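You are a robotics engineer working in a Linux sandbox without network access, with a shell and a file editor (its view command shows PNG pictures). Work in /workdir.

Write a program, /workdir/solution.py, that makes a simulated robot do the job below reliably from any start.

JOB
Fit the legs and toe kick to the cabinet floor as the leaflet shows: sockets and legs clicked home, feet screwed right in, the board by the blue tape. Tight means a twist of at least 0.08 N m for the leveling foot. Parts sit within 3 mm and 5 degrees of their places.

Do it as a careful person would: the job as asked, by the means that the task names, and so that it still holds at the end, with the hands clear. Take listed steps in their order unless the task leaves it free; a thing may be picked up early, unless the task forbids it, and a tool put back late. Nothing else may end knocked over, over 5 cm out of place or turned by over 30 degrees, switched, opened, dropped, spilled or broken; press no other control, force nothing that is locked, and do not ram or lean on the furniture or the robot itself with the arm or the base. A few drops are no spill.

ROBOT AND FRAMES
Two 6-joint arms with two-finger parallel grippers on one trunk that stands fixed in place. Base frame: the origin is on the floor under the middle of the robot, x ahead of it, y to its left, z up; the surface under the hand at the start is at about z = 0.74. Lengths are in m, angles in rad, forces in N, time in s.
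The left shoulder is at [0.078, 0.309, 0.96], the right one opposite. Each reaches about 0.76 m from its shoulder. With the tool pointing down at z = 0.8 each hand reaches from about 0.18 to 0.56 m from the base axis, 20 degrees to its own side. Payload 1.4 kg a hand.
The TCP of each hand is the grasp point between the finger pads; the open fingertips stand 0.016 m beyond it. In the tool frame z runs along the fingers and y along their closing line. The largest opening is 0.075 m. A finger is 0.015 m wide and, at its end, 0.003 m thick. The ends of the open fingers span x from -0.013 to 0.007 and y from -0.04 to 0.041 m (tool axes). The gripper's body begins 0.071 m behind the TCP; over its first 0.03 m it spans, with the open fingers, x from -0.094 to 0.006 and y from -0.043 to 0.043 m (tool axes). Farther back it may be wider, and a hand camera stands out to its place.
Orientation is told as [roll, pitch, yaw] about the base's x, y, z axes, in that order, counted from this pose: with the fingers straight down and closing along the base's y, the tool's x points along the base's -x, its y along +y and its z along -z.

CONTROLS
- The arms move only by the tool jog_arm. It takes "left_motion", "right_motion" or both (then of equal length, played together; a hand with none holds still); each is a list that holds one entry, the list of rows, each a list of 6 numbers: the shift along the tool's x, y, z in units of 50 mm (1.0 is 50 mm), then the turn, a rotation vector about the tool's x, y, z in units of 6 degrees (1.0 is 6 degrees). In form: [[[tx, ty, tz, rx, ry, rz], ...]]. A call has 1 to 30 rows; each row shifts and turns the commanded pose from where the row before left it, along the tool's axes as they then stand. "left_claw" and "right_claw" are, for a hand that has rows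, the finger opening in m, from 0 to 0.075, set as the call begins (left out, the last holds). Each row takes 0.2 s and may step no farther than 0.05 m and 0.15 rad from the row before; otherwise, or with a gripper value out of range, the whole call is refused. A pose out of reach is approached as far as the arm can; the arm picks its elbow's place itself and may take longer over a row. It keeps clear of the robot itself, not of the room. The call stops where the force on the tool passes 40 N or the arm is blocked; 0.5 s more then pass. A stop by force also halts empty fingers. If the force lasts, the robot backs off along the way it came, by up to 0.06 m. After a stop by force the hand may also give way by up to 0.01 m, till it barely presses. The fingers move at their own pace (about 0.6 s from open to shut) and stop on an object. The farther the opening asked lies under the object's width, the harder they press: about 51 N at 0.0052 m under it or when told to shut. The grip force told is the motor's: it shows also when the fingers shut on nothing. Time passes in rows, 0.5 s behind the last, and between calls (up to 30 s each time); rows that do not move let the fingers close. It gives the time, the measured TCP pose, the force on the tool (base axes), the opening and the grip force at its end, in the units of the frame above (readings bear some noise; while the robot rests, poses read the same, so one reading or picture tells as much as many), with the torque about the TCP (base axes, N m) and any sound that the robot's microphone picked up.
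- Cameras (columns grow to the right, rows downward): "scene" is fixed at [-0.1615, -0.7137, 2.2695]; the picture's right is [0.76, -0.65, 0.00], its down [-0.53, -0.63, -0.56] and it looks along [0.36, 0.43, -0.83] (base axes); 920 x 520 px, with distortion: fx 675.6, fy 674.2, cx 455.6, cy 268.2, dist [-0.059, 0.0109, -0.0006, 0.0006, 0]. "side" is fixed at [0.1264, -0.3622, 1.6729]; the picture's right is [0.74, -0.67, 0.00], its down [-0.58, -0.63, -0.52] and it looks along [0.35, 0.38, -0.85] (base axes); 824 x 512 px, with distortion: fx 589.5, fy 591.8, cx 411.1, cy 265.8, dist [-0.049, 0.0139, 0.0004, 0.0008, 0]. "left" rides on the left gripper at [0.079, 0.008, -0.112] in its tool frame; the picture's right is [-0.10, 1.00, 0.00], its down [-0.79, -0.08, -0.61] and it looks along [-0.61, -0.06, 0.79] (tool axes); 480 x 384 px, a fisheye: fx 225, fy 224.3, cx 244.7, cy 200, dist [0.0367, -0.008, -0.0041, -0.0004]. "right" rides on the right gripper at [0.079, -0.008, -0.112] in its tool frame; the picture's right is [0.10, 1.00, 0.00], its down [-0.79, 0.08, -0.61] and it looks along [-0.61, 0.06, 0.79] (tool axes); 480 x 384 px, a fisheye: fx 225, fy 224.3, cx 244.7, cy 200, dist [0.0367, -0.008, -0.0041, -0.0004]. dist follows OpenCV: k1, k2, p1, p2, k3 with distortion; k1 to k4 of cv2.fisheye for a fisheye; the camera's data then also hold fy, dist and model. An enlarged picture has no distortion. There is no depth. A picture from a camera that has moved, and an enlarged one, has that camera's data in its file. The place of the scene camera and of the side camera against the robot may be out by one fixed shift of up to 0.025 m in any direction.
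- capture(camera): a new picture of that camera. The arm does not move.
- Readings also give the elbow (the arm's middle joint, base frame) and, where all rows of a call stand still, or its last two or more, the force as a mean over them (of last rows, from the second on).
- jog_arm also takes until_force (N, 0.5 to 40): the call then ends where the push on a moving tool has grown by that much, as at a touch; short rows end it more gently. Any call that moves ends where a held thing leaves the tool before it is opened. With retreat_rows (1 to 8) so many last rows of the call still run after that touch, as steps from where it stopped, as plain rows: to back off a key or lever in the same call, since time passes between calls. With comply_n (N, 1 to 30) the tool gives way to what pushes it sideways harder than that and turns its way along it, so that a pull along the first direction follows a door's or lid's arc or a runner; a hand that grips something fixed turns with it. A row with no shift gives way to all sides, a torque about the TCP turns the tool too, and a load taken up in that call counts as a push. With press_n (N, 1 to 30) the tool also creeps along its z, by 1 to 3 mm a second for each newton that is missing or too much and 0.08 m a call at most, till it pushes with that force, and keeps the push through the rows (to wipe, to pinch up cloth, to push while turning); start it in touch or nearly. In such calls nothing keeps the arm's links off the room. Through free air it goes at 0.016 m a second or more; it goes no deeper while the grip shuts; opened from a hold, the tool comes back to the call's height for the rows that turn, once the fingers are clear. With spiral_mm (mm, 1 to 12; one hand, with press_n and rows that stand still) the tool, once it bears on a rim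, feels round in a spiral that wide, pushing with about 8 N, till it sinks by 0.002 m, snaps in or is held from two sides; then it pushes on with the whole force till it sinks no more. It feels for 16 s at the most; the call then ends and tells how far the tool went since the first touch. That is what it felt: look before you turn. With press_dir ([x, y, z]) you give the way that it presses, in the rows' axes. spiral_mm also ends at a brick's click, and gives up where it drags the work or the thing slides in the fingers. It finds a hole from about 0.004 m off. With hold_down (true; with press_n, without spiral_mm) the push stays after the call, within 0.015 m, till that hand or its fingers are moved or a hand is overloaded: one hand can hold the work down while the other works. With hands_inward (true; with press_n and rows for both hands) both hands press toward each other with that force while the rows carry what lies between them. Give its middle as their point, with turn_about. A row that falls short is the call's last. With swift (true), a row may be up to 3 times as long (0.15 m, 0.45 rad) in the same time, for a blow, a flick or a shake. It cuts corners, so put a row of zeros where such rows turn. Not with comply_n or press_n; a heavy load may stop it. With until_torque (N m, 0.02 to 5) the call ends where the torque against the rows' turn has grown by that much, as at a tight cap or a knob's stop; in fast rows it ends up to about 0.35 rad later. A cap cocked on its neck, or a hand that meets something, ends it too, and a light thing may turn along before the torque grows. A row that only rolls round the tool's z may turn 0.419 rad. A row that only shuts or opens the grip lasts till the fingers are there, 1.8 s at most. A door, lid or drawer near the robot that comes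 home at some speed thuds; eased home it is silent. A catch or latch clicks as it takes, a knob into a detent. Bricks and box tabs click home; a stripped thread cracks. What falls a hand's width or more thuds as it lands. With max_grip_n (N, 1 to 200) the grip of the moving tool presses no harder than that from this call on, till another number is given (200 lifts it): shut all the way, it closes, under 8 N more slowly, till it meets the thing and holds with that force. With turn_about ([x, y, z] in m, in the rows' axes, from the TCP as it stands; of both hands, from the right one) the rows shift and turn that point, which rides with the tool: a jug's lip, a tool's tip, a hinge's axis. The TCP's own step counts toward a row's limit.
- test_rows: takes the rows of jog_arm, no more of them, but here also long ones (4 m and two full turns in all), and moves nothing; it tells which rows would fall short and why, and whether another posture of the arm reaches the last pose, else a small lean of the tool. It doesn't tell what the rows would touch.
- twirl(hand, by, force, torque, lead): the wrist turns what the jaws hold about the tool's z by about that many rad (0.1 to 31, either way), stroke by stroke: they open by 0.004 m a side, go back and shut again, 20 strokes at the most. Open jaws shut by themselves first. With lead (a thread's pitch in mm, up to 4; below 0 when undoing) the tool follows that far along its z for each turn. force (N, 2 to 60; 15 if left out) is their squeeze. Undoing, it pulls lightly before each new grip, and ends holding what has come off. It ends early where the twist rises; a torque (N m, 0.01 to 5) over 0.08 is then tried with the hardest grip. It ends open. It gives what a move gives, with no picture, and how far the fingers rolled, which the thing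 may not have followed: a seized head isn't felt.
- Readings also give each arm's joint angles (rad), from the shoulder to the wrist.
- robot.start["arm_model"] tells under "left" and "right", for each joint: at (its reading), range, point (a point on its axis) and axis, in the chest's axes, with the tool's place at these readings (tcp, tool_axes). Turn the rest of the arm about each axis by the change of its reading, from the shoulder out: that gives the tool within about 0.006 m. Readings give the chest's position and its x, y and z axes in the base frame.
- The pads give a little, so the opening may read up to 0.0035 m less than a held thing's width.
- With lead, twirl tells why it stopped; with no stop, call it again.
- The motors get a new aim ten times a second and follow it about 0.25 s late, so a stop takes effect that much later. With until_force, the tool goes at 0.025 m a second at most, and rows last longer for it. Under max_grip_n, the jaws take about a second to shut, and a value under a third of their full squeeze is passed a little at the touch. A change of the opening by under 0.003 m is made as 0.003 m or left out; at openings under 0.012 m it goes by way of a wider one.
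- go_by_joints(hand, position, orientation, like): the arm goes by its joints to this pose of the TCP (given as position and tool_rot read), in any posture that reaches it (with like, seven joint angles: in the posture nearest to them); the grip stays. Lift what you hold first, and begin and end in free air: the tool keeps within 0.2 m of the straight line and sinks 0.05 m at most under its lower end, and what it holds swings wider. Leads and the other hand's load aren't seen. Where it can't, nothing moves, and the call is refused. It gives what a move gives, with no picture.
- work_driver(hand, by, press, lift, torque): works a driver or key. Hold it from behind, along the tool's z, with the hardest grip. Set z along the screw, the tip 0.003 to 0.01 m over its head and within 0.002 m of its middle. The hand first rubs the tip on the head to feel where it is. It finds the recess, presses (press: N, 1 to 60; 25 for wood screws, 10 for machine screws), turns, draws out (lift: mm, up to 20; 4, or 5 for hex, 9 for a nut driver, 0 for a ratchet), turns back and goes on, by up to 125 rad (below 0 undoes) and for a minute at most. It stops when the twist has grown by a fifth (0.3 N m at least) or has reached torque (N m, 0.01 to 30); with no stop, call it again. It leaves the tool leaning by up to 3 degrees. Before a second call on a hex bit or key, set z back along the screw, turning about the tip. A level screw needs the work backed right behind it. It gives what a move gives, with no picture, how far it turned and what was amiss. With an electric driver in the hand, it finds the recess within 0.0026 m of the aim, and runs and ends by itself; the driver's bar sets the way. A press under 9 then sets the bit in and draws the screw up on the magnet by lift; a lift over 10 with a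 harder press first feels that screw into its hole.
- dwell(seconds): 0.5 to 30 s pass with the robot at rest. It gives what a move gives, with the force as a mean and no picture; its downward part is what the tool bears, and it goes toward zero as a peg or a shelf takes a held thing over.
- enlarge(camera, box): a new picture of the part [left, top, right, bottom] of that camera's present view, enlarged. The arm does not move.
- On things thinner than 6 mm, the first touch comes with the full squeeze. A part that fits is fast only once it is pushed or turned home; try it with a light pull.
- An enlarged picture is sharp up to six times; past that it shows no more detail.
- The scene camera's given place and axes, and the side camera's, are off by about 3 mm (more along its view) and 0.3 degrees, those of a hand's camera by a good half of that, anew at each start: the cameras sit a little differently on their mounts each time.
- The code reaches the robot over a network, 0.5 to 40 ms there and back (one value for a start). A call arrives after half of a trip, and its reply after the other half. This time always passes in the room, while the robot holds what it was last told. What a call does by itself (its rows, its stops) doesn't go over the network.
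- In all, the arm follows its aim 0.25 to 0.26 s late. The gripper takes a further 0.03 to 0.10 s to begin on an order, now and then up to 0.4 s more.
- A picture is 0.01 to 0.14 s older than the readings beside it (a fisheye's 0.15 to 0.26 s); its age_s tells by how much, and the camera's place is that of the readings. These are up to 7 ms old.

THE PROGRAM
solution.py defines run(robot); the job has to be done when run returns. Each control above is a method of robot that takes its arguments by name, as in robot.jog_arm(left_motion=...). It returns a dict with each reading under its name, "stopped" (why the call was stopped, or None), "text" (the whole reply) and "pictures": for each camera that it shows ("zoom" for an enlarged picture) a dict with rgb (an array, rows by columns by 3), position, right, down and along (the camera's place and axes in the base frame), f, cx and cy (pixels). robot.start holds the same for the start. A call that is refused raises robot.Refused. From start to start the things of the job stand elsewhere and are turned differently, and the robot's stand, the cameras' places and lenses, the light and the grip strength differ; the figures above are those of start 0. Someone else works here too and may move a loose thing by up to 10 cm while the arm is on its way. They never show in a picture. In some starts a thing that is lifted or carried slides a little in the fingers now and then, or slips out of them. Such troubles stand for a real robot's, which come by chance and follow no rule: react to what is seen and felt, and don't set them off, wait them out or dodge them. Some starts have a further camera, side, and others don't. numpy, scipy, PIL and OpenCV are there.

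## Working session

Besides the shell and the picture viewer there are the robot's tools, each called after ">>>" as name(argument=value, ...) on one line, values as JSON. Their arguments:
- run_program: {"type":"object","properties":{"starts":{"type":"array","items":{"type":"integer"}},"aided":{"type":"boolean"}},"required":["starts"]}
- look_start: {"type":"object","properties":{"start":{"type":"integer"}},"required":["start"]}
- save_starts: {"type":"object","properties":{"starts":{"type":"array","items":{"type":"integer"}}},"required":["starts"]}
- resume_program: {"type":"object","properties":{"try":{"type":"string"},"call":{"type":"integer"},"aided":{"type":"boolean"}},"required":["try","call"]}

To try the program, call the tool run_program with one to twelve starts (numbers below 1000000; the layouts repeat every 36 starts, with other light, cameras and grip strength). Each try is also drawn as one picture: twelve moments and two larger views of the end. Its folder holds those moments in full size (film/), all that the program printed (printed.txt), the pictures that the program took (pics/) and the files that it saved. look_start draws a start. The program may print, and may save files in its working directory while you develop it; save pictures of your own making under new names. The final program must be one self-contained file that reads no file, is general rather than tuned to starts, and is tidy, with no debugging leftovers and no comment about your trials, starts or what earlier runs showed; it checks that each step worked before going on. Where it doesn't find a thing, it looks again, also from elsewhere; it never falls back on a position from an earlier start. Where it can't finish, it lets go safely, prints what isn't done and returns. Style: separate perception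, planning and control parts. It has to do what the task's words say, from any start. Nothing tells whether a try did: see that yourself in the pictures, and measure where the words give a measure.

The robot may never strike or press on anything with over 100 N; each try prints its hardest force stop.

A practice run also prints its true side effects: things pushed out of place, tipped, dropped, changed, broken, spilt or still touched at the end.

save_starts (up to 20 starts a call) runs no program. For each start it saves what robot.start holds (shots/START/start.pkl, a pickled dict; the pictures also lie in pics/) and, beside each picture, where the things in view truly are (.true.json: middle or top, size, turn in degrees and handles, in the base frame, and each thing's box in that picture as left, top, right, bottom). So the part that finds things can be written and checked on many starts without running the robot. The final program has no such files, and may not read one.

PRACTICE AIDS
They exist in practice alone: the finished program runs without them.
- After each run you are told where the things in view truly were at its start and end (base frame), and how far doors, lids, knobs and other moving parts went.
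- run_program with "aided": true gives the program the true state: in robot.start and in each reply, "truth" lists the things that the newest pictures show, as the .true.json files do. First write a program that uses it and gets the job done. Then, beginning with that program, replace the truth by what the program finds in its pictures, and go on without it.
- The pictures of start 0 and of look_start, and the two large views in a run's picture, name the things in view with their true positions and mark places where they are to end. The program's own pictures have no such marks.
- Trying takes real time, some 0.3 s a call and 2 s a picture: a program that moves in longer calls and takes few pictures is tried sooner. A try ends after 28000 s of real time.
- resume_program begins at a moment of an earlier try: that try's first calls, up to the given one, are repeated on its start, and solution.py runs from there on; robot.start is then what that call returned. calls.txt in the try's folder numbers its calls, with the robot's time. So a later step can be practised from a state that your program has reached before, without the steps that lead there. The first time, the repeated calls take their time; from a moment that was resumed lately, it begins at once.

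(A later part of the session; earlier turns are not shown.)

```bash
HAND_BODY = Solid((-95, 9), (-50, 50), (-125, -66))
FINGER_BALLS = np.array([(-4.5, 14.5, 1.5), (5.5, 14.5, 1.5), (4.5, 5, 2.5), (-12, 5, 2.5), (3.5, -7, 3.5), (-21, -7, 3.5),
                         (1, -20, 6), (-14, -20, 6), (-29, -20, 6), (-3, -36, 10), (-21, -36, 10), (-38, -36, 10),
                         (-5, -55, 12), (-27, -55, 12), (-50, -55, 12), (-70, -58, 11), (-87, -62, 8)]) * MM
BODY_BALLS = np.array([(x, y, -78, 14) for x in (-6, -31, -56, -81) for y in (-31, 0, 31)] + [
    (-44, 0, -110, 34), (-44, 0, -140, 34), (-44, 0, -170, 42), (-84, 0, -101, 16), (10, 0, -126, 12), (35, 0, -126, 12),
    (60, 0, -126, 12), (88, 4, -123, 16), (88, -4, -123, 16)]) * MM
WIDEST = 0.075


def hand_balls(opening):
    """Rows of x, y, z and radius that fill out the hand."""
    x, z, radius = FINGER_BALLS.T
    return np.vstack([np.c_[x, side * (opening / 2 + radius), z, radius] for side in (-1, 1)] + [BODY_BALLS])


class Linkage:
    """An arm's geometry, and how its true joints and camera differ from those that are read."""

    SHOULDER_Z, SHOULDER_OUT, UPPER, LOWER, BEND, WRIST = 0.96, 0.02, 0.264, 0.25224, 0.24017, 0.0741
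    TOOL = np.array([0.0439, 0.0, 0.1663])
    LOW = np.array([-2.583, -1.536, BEND, -1.536, 0.035, -2.059])
    HIGH = np.array([3.019, 2.059, 3.054, 1.536, 3.107, 2.059])
    # Expected size of the errors: joint zeros, sag of two joints, the base's place, the camera's mount.
    ERROR_SIZE = np.r_[np.array([1, 1, 1, 3.5, 3.5, 3.5, 0.6, 0.6]) * DEG, [3 * MM] * 3, [1.7 * MM] * 3, [0.17 * DEG] * 3]

    def __init__(self, side):
        self.sense = {"left": -1, "right": 1}[side]
        self.base = np.array([0.06, -0.3 * self.sense, self.SHOULDER_Z])
        self.errors = np.zeros(len(self.ERROR_SIZE))

    def joint_places(self, joints):
        """Elbow, wrist, and the joint that carries the hand."""
        yaw, upper, elbow, wrist = np.moveaxis(joints, -1, 0)[:4]
        slope = np.stack([upper, upper + elbow - self.BEND, upper + elbow + wrist], -1)
        lengths = np.array([self.UPPER, self.LOWER, self.WRIST])
        out, up = self.SHOULDER_OUT + np.cumsum(lengths * np.sin(slope), -1), np.cumsum(lengths * np.cos(slope), -1)
        yaw = self.sense * yaw[..., None]
        return self.base + np.stack([out * np.cos(yaw), out * np.sin(yaw), up], -1)

    def forward(self, joints):
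        yaw, upper, elbow, wrist, swing, roll = np.moveaxis(joints, -1, 0)
        pose = (turn("z", self.sense * yaw) @ turn("y", upper + elbow + wrist - np.pi)
                @ turn("x", self.sense * (np.pi / 2 - swing)) @ turn("z", -self.sense * roll) @ FINGERS_DOWN)
        pose[..., :3, 3] = self.joint_places(joints)[..., 2, :] + pose[..., :3, :3] @ self.TOOL
        return pose

    def backward(self, pose):
        """Joint angles for a tool pose; past its reach the elbow's angle goes below its range."""
        centre = place_of(pose) - pose[..., :3, :3] @ self.TOOL - self.base
        yaw = np.arctan2(centre[..., 1], centre[..., 0])
        local = turn("z", -yaw) @ pose @ FINGERS_DOWN
        slope = np.arctan2(local[..., 0, 2], local[..., 2, 2]) + np.pi
        out = np.hypot(centre[..., 0], centre[..., 1]) - self.SHOULDER_OUT - self.WRIST * np.sin(slope)
        up = centre[..., 2] - self.WRIST * np.cos(slope)
        cosine = (out ** 2 + up ** 2 - self.UPPER ** 2 - self.LOWER ** 2) / (2 * self.UPPER * self.LOWER)
        bend = np.arccos(np.clip(cosine, -1, 1)) - np.maximum(cosine - 1, 0)
        upper = np.arctan2(out, up) - np.arctan2(self.LOWER * np.sin(bend), self.UPPER + self.LOWER * np.cos(bend))
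        swing = np.pi / 2 + self.sense * np.arcsin(np.clip(local[..., 1, 2], -1, 1))
        roll = -self.sense * np.arctan2(local[..., 1, 0], local[..., 1, 1])
        return np.stack([self.sense * yaw, upper, bend + self.BEND, slope - upper - bend - self.BEND, swing, roll], -1)

    def jacobian(self, joints):
        """Columns of the tool's twist for a unit turn of each joint."""
        return twist_between(self.forward(joints), self.forward(joints + 1e-5 * np.eye(6))).T / 1e-5

    def joint_error(self, joints):
        error = np.zeros(joints.shape) + self.errors[:6]
        forearm = np.sin(joints[..., 1] + joints[..., 2] - self.BEND)
        error[..., 1] += self.errors[6] * (np.sin(joints[..., 1]) + 0.6 * forearm)
        error[..., 2] += self.errors[7] * forearm
        return error

    def true_pose(self, joints):
        """Where the tool is when the joints read so."""
        return shift(*self.errors[8:11]) @ self.forward(joints + self.joint_error(joints))

    def read_joints(self, pose):
        """What the joints read when the tool is truly there."""
        joints = self.backward(shift(*-self.errors[8:11]) @ pose)
        return joints - self.joint_error(joints)

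    def camera_pose(self, joints, mount):
        return self.true_pose(joints) @ moved(mount, self.errors[11:])

    def slack(self, joints):
        """How far the nearest joint is from the end of its range."""
        return np.minimum(joints - self.LOW, self.HIGH - joints).min(-1)
E
cat > src/b_see.py <<'E'


# ======================================================================================
# Perception
# ======================================================================================


class View:
    """A picture from a hand camera, with the arm's joints and opening when it was taken."""

    def __init__(self, picture, linkage, joints, mount, opening):
        self.linkage, self.joints, self.mount = linkage, joints, mount
        self.rgb = np.asarray(picture["rgb"], np.float32)
        self.log = np.log(self.rgb + 10)
        self.focal = np.array([picture["f"], picture.get("fy") or picture["f"]])
        self.centre = np.array([picture["cx"], picture["cy"]])
        self.fisheye = picture["dist"] if picture.get("model") == "fisheye" else None
        self.size = np.array(self.rgb.shape[1::-1])
        self.update_pose()
        self.open = self._open_pixels(opening)

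    def update_pose(self):
        self.pose = self.linkage.camera_pose(self.joints, self.mount)
        self.eye = place_of(self.pose)

    def _bent(self, angle):
        return angle * np.polyval([*self.fisheye[::-1], 1.0], angle ** 2)

    def _pixels(self, local):
        if self.fisheye is None:
            return self.centre + self.focal * local[..., :2] / np.maximum(local[..., 2:], 1e-3)
        off_axis = np.hypot(local[..., 0], local[..., 1]) + 1e-12
        angle = np.minimum(np.arctan2(off_axis, local[..., 2]), 1.5)
        return self.centre + self.focal * local[..., :2] * (self._bent(angle) / off_axis)[..., None]

    def project(self, points):
        return self._pixels((points - self.eye) @ self.pose[:3, :3])

    def on_plane(self, pixels, height):
        """Where the rays of these pixels meet a level plane."""
        flat = (np.asarray(pixels, float) - self.centre) / self.focal
        if self.fisheye is not None:
            angles = np.linspace(0, 1.5, 150)
            flat = unit(flat) * np.tan(np.interp(np.linalg.norm(flat, axis=-1, keepdims=True), self._bent(angles), angles))
        rays = np.concatenate([flat, np.ones_like(flat[..., :1])], -1) @ self.pose[:3, :3].T
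        return self.eye + rays * (height - self.eye[2]) / np.minimum(rays[..., 2:], -1e-3)

    def scale(self, point):
        """Pixels per metre at a point."""
        return self.focal[0] / np.linalg.norm(point - self.eye)

    def fill(self, mask, pixels, value):
        hull = cv2.convexHull(np.clip(pixels, -4000, 4000).round().astype(np.int32))
        cv2.fillConvexPoly(mask, hull, value)

    def _open_pixels(self, opening):
        """Mask of the pixels that show neither the robot's hand nor the rim of the lens."""
        mask = np.zeros(self.rgb.shape[:2], np.uint8)
        mask[3:-3, 3:-3] = 1
        if self.fisheye is not None:
            mask &= cv2.circle(np.zeros_like(mask), tuple(int(c) for c in self.centre), int(1.1 * self.focal[0]), 1, -1)
        bodies = [HAND_BODY.corners()]
        for side, outline in itertools.product((-1, 1), (FINGER[:4], FINGER[2:6], FINGER[4:])):
            x, z, thickness = outline.T
            bodies.append(np.vstack([np.c_[x, side * (opening / 2 + out), z] for out in (0 * x, thickness)]))
        for corners in bodies:
            padded = (corners[:, None] + 1.7 * MM * np.vstack([np.eye(3), -np.eye(3)])).reshape(-1, 3)
            spans = (corners[:, None] + corners[None]).reshape(-1, 3) / 2
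            self.fill(mask, self._pixels(apply(inverse(self.mount), np.vstack([padded, spans]))), 0)
        return mask.astype(np.float32)

    def shows(self, points):
        return sample(self.open, self.project(points)) > 0.5

    def cover(self, mask, thing, value):
        for solid in thing.shape.solids:
            self.fill(mask, self.project(apply(thing.pose, solid.corners())), value)


def sample(image, pixels):
    """Image values at an array of pixel places; zero outside the image."""
    grid = pixels.reshape(-1, pixels.shape[-2] if pixels.ndim > 1 else 1, 2).astype(np.float32)
    if grid.size == 0:
        return np.zeros(pixels.shape[:-1] + image.shape[2:])
    return cv2.remap(image, grid, None, cv2.INTER_LINEAR).reshape(pixels.shape[:-1] + image.shape[2:])


class Outline:
    """The edges of a shape that a view should show, and how they move in it when the shape moves."""

    def __init__(self, view, shape, pose, others=()):
        eye = apply(inverse(pose), view.eye)
        edges = np.vstack([shape.edges] + [self._flanks(solid, eye, shape.spacing) for solid in shape.solids if solid.round])
        rays = edges[:, :3] - eye
        seen = np.ones(len(edges), bool) if shape.flat else shape.entry(eye, rays, 0.3 * MM) > 1
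        seen &= np.linalg.norm(np.cross(edges[:, 3:], unit(rays)), axis=1) > 0.2
        self.expected = np.count_nonzero(seen)
        points = apply(pose, edges[:, :3])
        seen &= view.shows(points)
        for thing in others:
            into = inverse(thing.pose)
            if seen.any() and self._in_line(view, thing, points[seen]):
                other_eye = apply(into, view.eye)
                seen &= thing.shape.entry(other_eye, apply(into, points) - other_eye, -1 * MM) > 0.985
        edges, rays = edges[seen], rays[seen]
        across = np.cross(edges[:, 3:], UP) if shape.flat else unit(np.cross(edges[:, 3:], rays))
        if shape.flat:
            self.border = np.ones(len(edges), bool)
        else:
            ahead, behind = (np.isfinite(shape.entry(eye, rays + side * 1.2 * MM * across)) for side in (1, -1))
            self.border = ahead != behind
            across[ahead & ~behind] *= -1
        self.view, self.shape = view, shape
        self.points, self.tangents, self.across = edges[:, :3], edges[:, 3:], across
        self.move_to(pose)

    @staticmethod
    def _flanks(solid, eye, spacing):
        """The two lines along which the sight grazes a cylinder."""
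        radius, (bottom, top) = solid.half[0] / MM, (solid.middle[2] + np.array([-1, 1]) * solid.half[2]) / MM
        spread = np.arccos(min(1.0, solid.half[0] / (np.hypot(*eye[:2]) + 1e-9)))
        feet = [radius * np.array([np.cos(a), np.sin(a)]) for a in np.arctan2(eye[1], eye[0]) + np.array([-spread, spread])]
        return np.vstack([line((*foot, bottom), (*foot, top), spacing) for foot in feet])[:None if spread > 0.2 else 0]

    @staticmethod
    def _in_line(view, thing, points):
        rays, toward = unit(points - view.eye), thing.middle - view.eye
        return np.linalg.norm(np.cross(rays, toward), axis=1).min() < 1.3 * thing.shape.radius

    def move_to(self, pose):
        """Project the edges anew; flow tells how their pixels follow a twist about the shape's middle."""
        points, rotation = apply(pose, self.points), pose[:3, :3]
        self.pixels = self.view.project(points)
        slope = np.stack([self.view.project(points + 1e-5 * axis) - self.pixels for axis in np.eye(3)], -1) / 1e-5
        tangents = unit(np.einsum("nij,nj->ni", slope, self.tangents @ rotation.T))
        self.normals = tangents[:, ::-1] * [1, -1]
        self.normals *= np.sign(np.einsum("ni,nij,nj->n", self.normals, slope, self.across @ rotation.T))[:, None]
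        levers = points - apply(pose, self.shape.middle)
        self.flow = np.concatenate([slope, np.cross(levers[:, None], slope)], -1)
        self.normal_flow = np.einsum("ni,nij->nj", self.normals, self.flow)


@dataclass
class Sighting:
    pose: np.ndarray
    covariance: np.ndarray
    match: float  # share of the border in view that lies on an edge of the right colours
    in_view: float  # share of the edges that nothing hides

    def good(self, match=0.55, in_view=0.25):
        return self.match >= match and self.in_view >= in_view


def doubt(millimetres, degrees, frame=np.eye(4)):
    """Covariance of a twist from its standard deviations along and about a frame's axes."""
    axes = np.kron(np.eye(2), frame[:3, :3])
    sizes = np.r_[np.broadcast_to(millimetres, 3) * MM, np.broadcast_to(degrees, 3) * DEG]
    return axes @ np.diag(sizes ** 2) @ axes.T


def search(view, shape, pose, covariance, others=(), rounds=7, count=500):
    """Coarse pose: draw poses round the guess and close in on those whose border has the most contrast."""
    outline = Outline(view, shape, pose, others)
    if np.count_nonzero(outline.border) < 10:
        return pose, 0.0
    random = np.random.default_rng(0)
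    tinted = view.log @ shape.tint
    scale = view.scale(apply(pose, shape.middle))
    information, spread, total, best = inverse(covariance), 2.0 * covariance, np.zeros(6), 0.0
    for _ in range(rounds):
        used = np.flatnonzero(outline.border)
        used = used[::1 + len(used) // 160]
        twists = random.standard_normal((count, 6)) @ np.linalg.cholesky(spread).T
        twists[0] = 0
        reach = np.clip(0.7 * np.sqrt(np.mean((twists @ outline.normal_flow[used].T) ** 2)), 1.5, max(2.0, 1.6 * shape.spacing * MM * scale * (3 if shape.flat else 1)))
        image = cv2.blur(tinted, (2 * int(0.7 * reach) + 1,) * 2)
        pixels = outline.pixels[used] + (twists @ outline.flow[used].reshape(-1, 6).T).reshape(count, -1, 2)
        inner, outer = pixels - reach * outline.normals[used], pixels + reach * outline.normals[used]
        contrast = np.tanh(1.3 * (sample(image, inner) - sample(image, outer)))
        scores = (contrast * sample(view.open, inner) * sample(view.open, outer)).mean(1)
        order = np.argsort(0.004 * np.einsum("ni,ij,nj->n", twists + total, information, twists + total) - scores)
        elite = twists[order[:count // 16]]
        step, best = elite[:len(elite) // 3].mean(0), scores[order[0]]
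        spread = 1.3 * (elite - step).T @ (elite - step) / len(elite) + 0.04 * spread
        pose, total = moved(pose, step, apply(pose, shape.middle)), total + step
        outline.move_to(pose)
    return pose, float(best)


def find_edges(view, outline, reach):
    """Offset along each normal to the best edge within reach, and how clear that edge is."""
    steps = np.arange(-reach - 3, reach + 3.01, 0.5)
    colours = sample(view.rgb, outline.pixels[:, None] + steps[:, None] * outline.normals[:, None]) + 10
    light = colours ** 1.6
    slope = np.linalg.norm(gaussian_filter1d(light, 1.6, axis=1, order=1), axis=2)
    change = gaussian_filter1d(np.log(colours), 1.6, axis=1, order=1) * 5
    contrast = np.where(outline.border[:, None], -change @ outline.shape.tint, 1.2 * np.linalg.norm(change, axis=2))
    peaks = np.zeros(slope.shape, bool)
    peaks[:, 1:-1] = (slope[:, 1:-1] >= slope[:, :-2]) & (slope[:, 1:-1] > slope[:, 2:])
    merit = peaks * (np.abs(steps) <= reach) * np.clip(contrast, 0, 0.8) * (1 - 0.5 * (steps / reach) ** 2)
    rows, best = np.arange(len(merit)), np.clip(merit.argmax(1), 1, len(steps) - 2)
    before, at, after = (slope[rows, best + k] for k in (-1, 0, 1))
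    offsets = steps[best] + 0.25 * np.clip((before - after) / np.minimum(before - 2 * at + after, -1e-6), -1, 1)
    return offsets, np.clip((merit[rows, best] - 0.08) / 0.2, 0, 1)


def refine(view, shape, pose, guess, covariance, others=()):
    """Exact pose: fit the shape's edges to those of the picture, starting near them."""
    information = inverse(covariance)
    grain = max(0.6, 0.35 * MM * view.scale(apply(pose, shape.middle)))
    centred = shift(*shape.middle)
    for width in (4.0, 2.5, 1.6, 1.0, 1.0):
        outline = Outline(view, shape, pose, others)
        if np.count_nonzero(outline.border) < 10:
            return Sighting(guess, covariance, 0.0, 0.0)
        offsets, clear = find_edges(view, outline, round(2 * width * grain) + 1)
        flow, strayed, twist = outline.normal_flow, twist_between(guess @ centred, pose @ centred), np.zeros(6)
        for _ in range(4):
            misses = offsets - flow @ twist
            weights = clear * np.where(outline.border, 1, 0.6) / (1 + (misses / (width * grain)) ** 2) ** 2 / grain ** 2
            normal = flow.T @ (flow * weights[:, None]) + information
            twist = np.linalg.solve(normal, flow.T @ (weights * offsets) - information @ strayed)
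        pose = moved(pose, twist, apply(pose, shape.middle))
    hits = (np.abs(offsets - flow @ twist) < 1.6 * grain) & (clear > 0.4)
    return Sighting(pose, inverse(normal), float(hits[outline.border].mean()), len(hits) / outline.expected)


def locate(view, shape, guess, covariance, others=()):
    """Where a thing is that should be near the guess."""
    starts = [search(view, shape, guess, covariance, others)[0], guess]
    sightings = [refine(view, shape, starts[0], guess, covariance, others)]
    if sightings[0].match < 0.85:
        starts[0] = search(view, shape, guess, 2 * covariance, others, rounds=9, count=1200)[0]
        sightings += [refine(view, shape, start, guess, covariance, others) for start in starts]
    return max(sightings, key=lambda sighting: sighting.match * min(sighting.in_view, 0.5) ** 0.3)


def camera_doubt(view, point, millimetres, degrees):
    """Covariance of a thing's seeming twist about a point, when the camera's own pose is in doubt."""
    lever = np.eye(6)
    lever[:3, 3:] = np.cross(np.eye(3), point - view.eye).T
    return lever @ doubt(millimetres, degrees) @ lever.T
E
cat > mk.sh <<'E'
#!/bin/bash
cd /workdir; cat src/[a-e]_*.py > sol.py
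E
chmod +x mk.sh; ./mk.sh
cat > u1.py <<'E'
from sol import *
import pickle,time
from lib_truth import *
np.set_printoptions(precision=4,suppress=True,linewidth=200)
def tool_pose(r,h):
    T=np.eye(4);T[:3,:3]=Rotation.from_euler('xyz',r[h+'_tool_rot']).as_matrix();T=T@FINGERS_DOWN;T[:3,3]=r[h+'_position'];return T
def cam_pose(p):
    T=np.eye(4);T[:3,:3]=Rotation.from_matrix(np.c_[p['right'],p['down'],p['along']]).as_matrix();T[:3,3]=p['position'];return T
def mkview(p,r,h,L=None):
    L=L or Linkage(h);T=tool_pose(r,h);return View(p,L,L.backward(T),inverse(T)@cam_pose(p),r[h+'_width'])
def draw(v,items,k=1):
    im=cv2.resize(v.rgb[:,:,::-1].astype(np.uint8),None,fx=k,fy=k,interpolation=cv2.INTER_CUBIC)
    cs,_=cv2.findContours(cv2.resize((v.open>0).astype(np.uint8),None,fx=k,fy=k,interpolation=cv2.INTER_NEAREST),cv2.RETR_LIST,cv2.CHAIN_APPROX_NONE);cv2.drawContours(im,cs,-1,(255,128,0),1)
    for sh,T,oth in items:
        o=Outline(v,sh,T,oth)
        for u,b in zip(o.pixels,o.border): cv2.circle(im,tuple((((u+.5)*k-.5)*16).astype(int).tolist()),14,(0,255,0) if b else (0,255,255),-1,cv2.LINE_AA,4)
    return im
def sheet(ims,n,name):
    h=max(i.shape[0] for i in ims);w=max(i.shape[1] for i in ims)
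    ims=[cv2.copyMakeBorder(i,0,h-i.shape[0],0,w-i.shape[1],0) for i in ims];ims+=[ims[0]*0]*(-len(ims)%n)
    cv2.imwrite('/workdir/v/'+name+'.png',np.vstack([np.hstack(ims[i:i+n]) for i in range(0,len(ims),n)]))
def tpanel(s):
    f=[t for t in truth(s) if t['name']=='cabinet floor'][0];return shift(*f['centre'][:2],PANEL_Z)@turn('z',f['yaw']*DEG)
if __name__=='__main__':
    L=pickle.load(open('runs/007_start4/log.pkl','rb'));ims=[]
    for h,pc,Rc,r,p in L:
        v=mkview(p,r,h);g=tpanel(4);t=time.time()
        s=locate(v,PANEL,g,camera_doubt(v,place_of(g),15,3.5));tw=twist_between(g,s.pose)
        print(h,'%.2f %.2f'%(s.match,s.in_view),(tw[:3]/MM).round(1),(tw[3:]/DEG).round(1),(np.sqrt(np.diag(s.covariance))/np.r_[[MM]*3,[DEG]*3]).round(2),'%.2fs'%(time.time()-t),(v.joints-np.array(r[h+'_joint angles'])[[0,1,3,4,5,6]]).round(3).__abs__().max())
        ims.append(draw(v,[(PANEL,s.pose,())]))
    sheet(ims[::3][:12],4,'a')
E
python u1.py
```

```text
left 0.92 0.74 [ 0.8  1.6 -6.2] [ 1.2  1.1 -1.3] [0.15 0.28 0.19 0.1  0.12 0.07] 0.03s 0.002
left 0.91 0.74 [ 0.9  3.6 -6.4] [ 1.1  1.3 -0.6] [0.15 0.28 0.19 0.09 0.12 0.07] 0.03s 0.001
left 0.92 0.72 [-0.   1.9 -5.9] [ 1.1  1.3 -0.9] [0.15 0.28 0.19 0.1  0.12 0.07] 0.03s 0.001
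left 0.99 0.73 [-0.1  2.7 -7.2] [ 1.3  1.1 -0.6] [0.13 0.3  0.21 0.09 0.1  0.08] 0.03s 0.002
left 1.00 0.85 [-8.  -3.9 -5.8] [-0.   2.2 -0.6] [0.13 0.11 0.27 0.11 0.11 0.04] 0.03s 0.001
left 1.00 0.85 [-6.6 -5.6 -5.7] [-0.   1.7 -0.9] [0.13 0.11 0.26 0.11 0.11 0.04] 0.02s 0.001
left 1.00 0.84 [-5.7 -4.7 -5.4] [-0.   1.7 -0.8] [0.13 0.11 0.25 0.1  0.11 0.04] 0.02s 0.001
left 1.00 0.84 [-7.4 -5.7 -5.8] [-0.   1.6 -1. ] [0.14 0.12 0.26 0.11 0.11 0.04] 0.02s 0.002
left 0.96 0.90 [-0.1  1.2 -6.8] [ 0.8  1.4 -0.3] [0.09 0.19 0.13 0.08 0.07 0.05] 0.03s 0.001
left 0.95 0.90 [-0.9  0.6 -5.5] [ 0.6  1.4 -0.8] [0.09 0.19 0.13 0.08 0.07 0.05] 0.03s 0.002
left 0.95 0.88 [-0.9  0.5 -4.8] [ 0.7  1.6 -0.9] [0.1  0.19 0.14 0.09 0.08 0.05] 0.03s 0.001
left 0.91 0.85 [ 0.2  2.6 -5.3] [ 0.6  1.6 -0.7] [0.12 0.2  0.14 0.09 0.08 0.05] 0.02s 0.002
left 0.92 0.76 [-0.4  2.4 -5.4] [ 1.3  1.2 -1.5] [0.18 0.29 0.22 0.11 0.15 0.07] 0.03s 0.001
left 0.91 0.75 [-1.6  3.2 -5.5] [ 1.1  1.4 -0.8] [0.18 0.29 0.23 0.12 0.15 0.08] 0.03s 0.002
left 0.92 0.76 [-1.4  2.9 -5.1] [ 1.1  1.3 -0.8] [0.18 0.3  0.24 0.12 0.15 0.08] 0.03s 0.001
left 0.90 0.74 [ 0.1  2.1 -6. ] [ 1.2  1.3 -0.8] [0.19 0.27 0.23 0.11 0.15 0.07] 0.03s 0.001
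left 0.98 0.91 [-1.4  5.4 -6. ] [ 1.1  1.5 -0.2] [0.08 0.18 0.14 0.08 0.07 0.04] 0.03s 0.001
left 0.98 0.91 [ 0.6  4.7 -5.1] [ 0.9  1.4 -0.6] [0.08 0.17 0.14 0.08 0.07 0.04] 0.03s 0.002
left 0.99 0.89 [-2.1  3.  -5.4] [ 1.   1.5 -0.9] [0.09 0.18 0.15 0.08 0.08 0.04] 0.03s 0.002
left 0.98 0.96 [-0.8  4.3 -2.7] [ 1.1  1.5 -0.8] [0.09 0.17 0.17 0.09 0.09 0.04] 0.03s 0.0
left 0.93 0.75 [-3.5  0.3 -5.8] [ 0.3  2.  -0.7] [0.14 0.21 0.28 0.1  0.17 0.06] 0.03s 0.002
left 0.94 0.74 [-4.4 -1.6 -6.7] [ 0.3  2.  -0.8] [0.14 0.21 0.28 0.1  0.17 0.06] 0.03s 0.002
left 0.95 0.76 [-3.7 -0.  -5.7] [ 0.3  1.9 -0.5] [0.13 0.2  0.27 0.1  0.16 0.06] 0.02s 0.002
left 0.96 0.74 [-4.9 -0.9 -3.3] [ 0.4  2.1 -0.8] [0.16 0.22 0.3  0.12 0.18 0.06] 0.03s 0.002
left 0.97 0.93 [-8.1  2.1 -8.1] [ 0.5  1.9 -0.7] [0.1  0.21 0.23 0.11 0.11 0.05] 0.03s 0.002
left 0.97 0.91 [-7.7  1.4 -7.9] [ 0.4  1.9 -0.9] [0.1  0.21 0.24 0.11 0.11 0.05] 0.03s 0.003
left 0.98 0.93 [-8.   2.6 -7.6] [ 0.4  1.8 -0.6] [0.11 0.21 0.24 0.11 0.11 0.05] 0.03s 0.001
left 0.97 0.93 [-7.8  2.4 -8.2] [ 0.5  1.9 -0.6] [0.11 0.21 0.24 0.11 0.11 0.05] 0.03s 0.001
left 0.95 0.98 [-1.4  2.1 -4.7] [ 0.9  1.6 -1.4] [0.09 0.17 0.15 0.09 0.1  0.03] 0.03s 0.002
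left 0.94 0.98 [-2.4  3.3 -3.8] [ 0.9  1.6 -0.9] [0.09 0.16 0.15 0.09 0.1  0.03] 0.03s 0.004
left 0.95 0.95 [-2.9  3.3 -3.4] [ 0.8  1.6 -0.9] [0.09 0.17 0.16 0.09 0.11 0.04] 0.03s 0.001
left 0.94 0.93 [-2.6  5.1 -3.6] [ 0.8  1.7 -0.7] [0.1  0.17 0.17 0.09 0.11 0.04] 0.03s 0.003
left 0.93 0.79 [-1.8 -2.  -5.4] [ 0.   1.2 -1.5] [0.16 0.2  0.17 0.09 0.1  0.07] 0.02s 0.001
left 0.92 0.80 [-1.9 -1.9 -5.3] [ 0.2  1.5 -0.7] [0.15 0.19 0.17 0.09 0.09 0.07] 0.02s 0.002
left 0.94 0.79 [-2.7 -3.7 -5.4] [ 0.2  1.5 -1. ] [0.15 0.2  0.17 0.09 0.1  0.07] 0.02s 0.001
left 0.93 0.81 [-1.3 -1.  -5.6] [ 0.2  1.6 -0.8] [0.14 0.17 0.17 0.08 0.1  0.07] 0.02s 0.001
left 0.93 0.76 [-0.4 -1.3 -4.9] [ 0.4  1.4 -0.4] [0.16 0.19 0.14 0.08 0.08 0.06] 0.03s 0.001
left 0.92 0.75 [-0.4  0.  -5.7] [ 0.5  1.5 -0.7] [0.16 0.2  0.14 0.09 0.08 0.06] 0.03s 0.001
left 0.92 0.75 [-0.6 -1.5 -7. ] [ 0.5  1.5 -0.9] [0.16 0.2  0.14 0.08 0.08 0.06] 0.03s 0.003
left 0.94 0.73 [-0.6 -0.7 -3.4] [ 0.6  1.4 -0.8] [0.17 0.25 0.16 0.1  0.1  0.07] 0.03s 0.002
left 0.92 0.81 [-5.9  5.3 -6.1] [ 1.1  2.3 -0.4] [0.09 0.18 0.17 0.1  0.12 0.04] 0.03s 0.002
left 0.92 0.81 [-3.6  4.  -5.9] [ 0.8  1.8 -0.9] [0.09 0.18 0.17 0.1  0.12 0.04] 0.02s 0.001
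left 0.92 0.79 [-3.2  3.5 -5.6] [ 0.7  1.6 -0.9] [0.09 0.19 0.17 0.1  0.12 0.04] 0.03s 0.001
left 0.96 0.84 [-5.7  4.6 -4.1] [ 0.8  1.7 -0.9] [0.09 0.19 0.2  0.11 0.13 0.04] 0.03s 0.003
left 0.88 0.76 [ 0.5 -0.9 -6.5] [ 0.1  1.4 -0.9] [0.12 0.27 0.17 0.1  0.12 0.06] 0.03s 0.001
left 0.87 0.76 [-0.5  0.2 -5.6] [ 0.3  1.7 -0.5] [0.12 0.27 0.17 0.1  0.12 0.06] 0.03s 0.002
left 0.87 0.76 [-0.7 -0.8 -6.2] [ 0.4  1.7 -0.7] [0.12 0.27 0.16 0.1  0.12 0.06] 0.03s 0.001
left 0.88 0.79 [ 1.1 -0.3 -5.4] [ 0.5  1.6 -0.6] [0.12 0.26 0.14 0.09 0.11 0.06] 0.02s 0.002
left 0.99 0.88 [-2.  -0.3 -7.1] [ 0.4  1.4 -1.4] [0.11 0.13 0.15 0.07 0.06 0.05] 0.02s 0.001
left 0.99 0.89 [-1.1 -0.9 -6.9] [ 0.4  1.6 -0.7] [0.11 0.13 0.15 0.07 0.07 0.05] 0.03s 0.002
left 0.99 0.88 [-0.5 -3.5 -7.5] [ 0.4  1.5 -0.9] [0.11 0.14 0.15 0.07 0.06 0.05] 0.03s 0.001
left 0.96 0.83 [ 0.3 -1.3 -7.4] [ 0.5  1.7 -0.8] [0.15 0.18 0.14 0.08 0.07 0.07] 0.02s 0.002
left 0.91 0.77 [-4.1 -2.3 -4.3] [ 0.1  1.7 -1. ] [0.14 0.18 0.17 0.09 0.11 0.06] 0.03s 0.002
left 0.91 0.76 [-3.4 -3.5 -4.6] [ 0.2  1.5 -1. ] [0.14 0.18 0.17 0.09 0.11 0.07] 0.03s 0.001
left 0.91 0.78 [-3.8 -3.4 -5. ] [ 0.2  1.7 -1. ] [0.14 0.19 0.17 0.09 0.11 0.06] 0.03s 0.003
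left 0.93 0.78 [-5.  -2.7 -5.1] [ 0.3  1.6 -1. ] [0.15 0.21 0.2  0.1  0.12 0.07] 0.02s 0.001
right 1.00 0.84 [ -1.5 -18.3 -10.5] [-1.9  3.  -0.5] [0.14 0.16 0.2  0.08 0.09 0.05] 0.02s 0.002
right 1.00 0.84 [ -2.2 -20.8 -10.8] [-1.9  3.2 -0.2] [0.14 0.16 0.2  0.08 0.09 0.05] 0.02s 0.003
right 0.97 0.79 [ -1.1 -19.2 -10.2] [-1.7  3.2 -0.2] [0.14 0.17 0.21 0.08 0.11 0.06] 0.03s 0.001
right 0.99 0.84 [ -4.  -17.3 -10.4] [-1.8  3.1  0. ] [0.13 0.17 0.17 0.07 0.09 0.05] 0.02s 0.001
right 0.94 0.94 [-11.6 -15.8  -7.8] [-1.4  4.   0.3] [0.09 0.12 0.23 0.08 0.12 0.04] 0.02s 0.001
right 0.96 0.95 [-11.  -14.7  -7. ] [-1.2  3.7  0. ] [0.09 0.12 0.23 0.08 0.12 0.04] 0.03s 0.002
right 0.99 0.94 [-11.  -15.   -6.8] [-1.1  3.7  0. ] [0.09 0.12 0.23 0.08 0.11 0.04] 0.03s 0.002
right 1.00 0.89 [-10.1 -14.  -10. ] [-1.   3.9 -0.1] [0.11 0.12 0.29 0.06 0.13 0.04] 0.03s 0.002
right 0.97 0.88 [ -8.5 -18.4 -10.3] [-2.   3.3  0.4] [0.1  0.14 0.26 0.07 0.15 0.04] 0.02s 0.001
right 0.99 0.87 [ -8.3 -19.   -9.6] [-1.9  3.2  0.1] [0.1  0.14 0.26 0.07 0.15 0.05] 0.02s 0.002
right 0.97 0.87 [ -7.5 -18.8  -8.9] [-1.9  3.   0. ] [0.1  0.14 0.27 0.08 0.15 0.04] 0.02s 0.002
right 0.96 0.88 [ -7.9 -20.1  -9.3] [-1.8  3.3 -0. ] [0.11 0.14 0.26 0.07 0.15 0.05] 0.03s 0.003
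right 1.00 0.96 [ -8.4 -19.8  -8.1] [-1.7  3.9 -0.5] [0.1  0.13 0.25 0.06 0.14 0.04] 0.03s 0.003
right 0.99 0.94 [ -8.4 -18.6  -7.1] [-1.5  3.6 -0.3] [0.1  0.13 0.25 0.06 0.14 0.04] 0.03s 0.001
right 0.98 0.94 [-10.2 -17.2  -7.8] [-1.6  3.5 -0. ] [0.1  0.13 0.25 0.06 0.14 0.04] 0.03s 0.002
right 0.98 0.91 [ -9.  -17.7  -8.8] [-1.5  3.6 -0.2] [0.1  0.14 0.24 0.06 0.13 0.04] 0.02s 0.002
right 0.89 0.68 [ -6.2 -18.3  -5.4] [-1.7  3.4 -0.1] [0.18 0.26 0.41 0.1  0.2  0.08] 0.03s 0.004
right 0.93 0.68 [ -4.6 -18.7  -4.3] [-1.6  3.4 -0.3] [0.18 0.25 0.41 0.09 0.19 0.08] 0.02s 0.002
right 0.87 0.68 [ -3.6 -19.5  -5.1] [-1.7  3.4 -0.3] [0.17 0.26 0.39 0.09 0.19 0.08] 0.02s 0.005
right 0.87 0.67 [ -1.8 -17.2  -6.3] [-1.6  3.4 -0.3] [0.17 0.23 0.32 0.07 0.15 0.07] 0.03s 0.001
right 1.00 0.93 [-12.6 -13.7  -8.3] [-1.1  4.   0.3] [0.1  0.18 0.26 0.06 0.12 0.04] 0.03s 0.002
right 0.99 0.92 [-12.4 -13.5  -9.5] [-1.3  3.8  0.1] [0.1  0.18 0.27 0.06 0.12 0.04] 0.02s 0.001
right 1.00 0.89 [-12.2 -13.9 -10.2] [-1.3  3.8  0.1] [0.11 0.19 0.28 0.06 0.13 0.04] 0.02s 0.002
right 1.00 0.96 [-12.1 -14.7  -8.7] [-1.2  4.  -0.1] [0.11 0.21 0.29 0.06 0.13 0.04] 0.02s 0.001
right 0.98 1.00 [-11.7 -15.9  -7.7] [-1.3  3.8 -0.2] [0.1  0.12 0.26 0.07 0.12 0.04] 0.03s 0.002
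right 0.98 1.00 [-12.  -15.9  -7. ] [-1.3  3.8 -0. ] [0.1  0.12 0.26 0.07 0.12 0.04] 0.03s 0.001
right 0.98 1.00 [-12.3 -15.9  -7.2] [-1.2  3.7  0. ] [0.1  0.12 0.26 0.07 0.12 0.04] 0.03s 0.002
right 0.98 1.00 [-10.6 -17.2  -7.3] [-1.2  3.7 -0.2] [0.1  0.12 0.26 0.07 0.12 0.04] 0.03s 0.002
right 0.98 0.88 [-11.5 -13.4 -12.8] [-1.2  3.5  0. ] [0.13 0.18 0.22 0.08 0.16 0.05] 0.03s 0.002
right 0.94 0.88 [-11.5 -13.5 -14.2] [-1.4  3.5 -0. ] [0.13 0.18 0.22 0.08 0.15 0.05] 0.02s 0.003
right 0.95 0.88 [-12.6 -13.4 -13.9] [-1.4  3.4  0.1] [0.13 0.18 0.22 0.07 0.15 0.05] 0.02s 0.001
right 0.95 0.88 [-11.6 -13.  -14.4] [-1.4  3.3  0.1] [0.13 0.18 0.22 0.07 0.15 0.05] 0.03s 0.001
right 0.94 0.91 [ -3.2 -17.1 -15.5] [-2.1  2.9 -0.5] [0.1  0.15 0.21 0.06 0.12 0.04] 0.02s 0.001
right 0.95 0.91 [ -3.6 -17.8 -13.8] [-1.9  3.  -0.2] [0.1  0.14 0.2  0.06 0.12 0.04] 0.02s 0.003
right 0.93 0.90 [ -5.8 -15.8 -13.8] [-1.9  3.   0. ] [0.1  0.14 0.2  0.06 0.12 0.04] 0.03s 0.002
right 0.97 0.92 [ -6.5 -18.2 -13.7] [-2.  3. -0.] [0.1  0.17 0.25 0.06 0.13 0.04] 0.03s 0.001
right 0.95 0.96 [ -8.5 -12.5  -5.5] [-1.   4.  -0.5] [0.1  0.14 0.2  0.05 0.12 0.04] 0.03s 0.001
right 0.95 0.96 [-10.4 -10.4  -5. ] [-1.   3.8  0. ] [0.1  0.14 0.19 0.05 0.11 0.04] 0.03s 0.001
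right 0.94 0.97 [ -9.5 -11.7  -4.2] [-1.1  4.  -0.1] [0.11 0.13 0.18 0.05 0.11 0.04] 0.03s 0.001
right 0.92 0.97 [ -8.7 -12.2  -3.2] [-1.1  4.  -0.2] [0.11 0.11 0.16 0.05 0.11 0.04] 0.03s 0.001
right 1.00 0.83 [-11.1 -12.1 -11.7] [-1.3  4.  -0.2] [0.13 0.24 0.34 0.07 0.11 0.04] 0.02s 0.002
right 1.00 0.83 [ -7.3 -13.3 -11.8] [-1.2  3.9 -0.3] [0.14 0.25 0.35 0.07 0.11 0.04] 0.02s 0.003
right 1.00 0.83 [ -7.9 -12.6 -11.3] [-1.3  4.  -0.2] [0.13 0.25 0.34 0.07 0.11 0.04] 0.02s 0.001
right 1.00 0.82 [ -8.9  -9.7 -11.5] [-1.3  3.9  0.1] [0.12 0.22 0.32 0.07 0.11 0.04] 0.02s 0.003
right 0.97 0.84 [-14.6  -7.7  -8.4] [-0.7  3.7  0.1] [0.14 0.26 0.24 0.07 0.14 0.06] 0.02s 0.001
right 0.95 0.86 [-15.8  -6.9 -10.2] [-0.7  3.8 -0. ] [0.13 0.26 0.24 0.07 0.13 0.06] 0.02s 0.003
right 0.97 0.85 [-14.5  -8.6 -10.7] [-0.6  3.8 -0.3] [0.14 0.27 0.25 0.07 0.13 0.06] 0.02s 0.003
right 0.99 0.80 [-13.   -7.5 -10.9] [-0.5  3.7 -0.3] [0.15 0.31 0.27 0.07 0.13 0.07] 0.02s 0.001
right 0.99 0.68 [ -2.2 -15.8 -15.8] [-1.9  3.1 -0.5] [0.13 0.25 0.26 0.08 0.14 0.04] 0.02s 0.002
right 1.00 0.67 [ -5.4 -14.5 -15.2] [-1.9  3.1  0.1] [0.13 0.25 0.26 0.09 0.14 0.04] 0.03s 0.001
right 0.99 0.68 [ -3.1 -16.2 -15.4] [-1.9  3.2 -0.2] [0.12 0.24 0.25 0.08 0.14 0.04] 0.03s 0.002
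right 0.99 0.68 [ -4.9 -16.4 -14.2] [-1.9  3.4 -0.2] [0.11 0.23 0.24 0.08 0.15 0.04] 0.03s 0.001
right 0.97 0.90 [-10.8 -10.3  -8.2] [-0.8  3.9 -0.1] [0.11 0.17 0.23 0.06 0.13 0.05] 0.03s 0.001
right 0.97 0.91 [-11.  -13.1 -10.9] [-1.3  3.6  0. ] [0.11 0.17 0.23 0.06 0.13 0.04] 0.03s 0.001
right 0.95 0.90 [ -9.5 -11.9 -11.8] [-1.3  3.6  0. ] [0.11 0.16 0.21 0.06 0.13 0.04] 0.03s 0.002
right 0.97 0.89 [-11.7 -10.9 -12. ] [-1.2  3.5  0.3] [0.1  0.17 0.21 0.06 0.13 0.04] 0.03s 0.001
```

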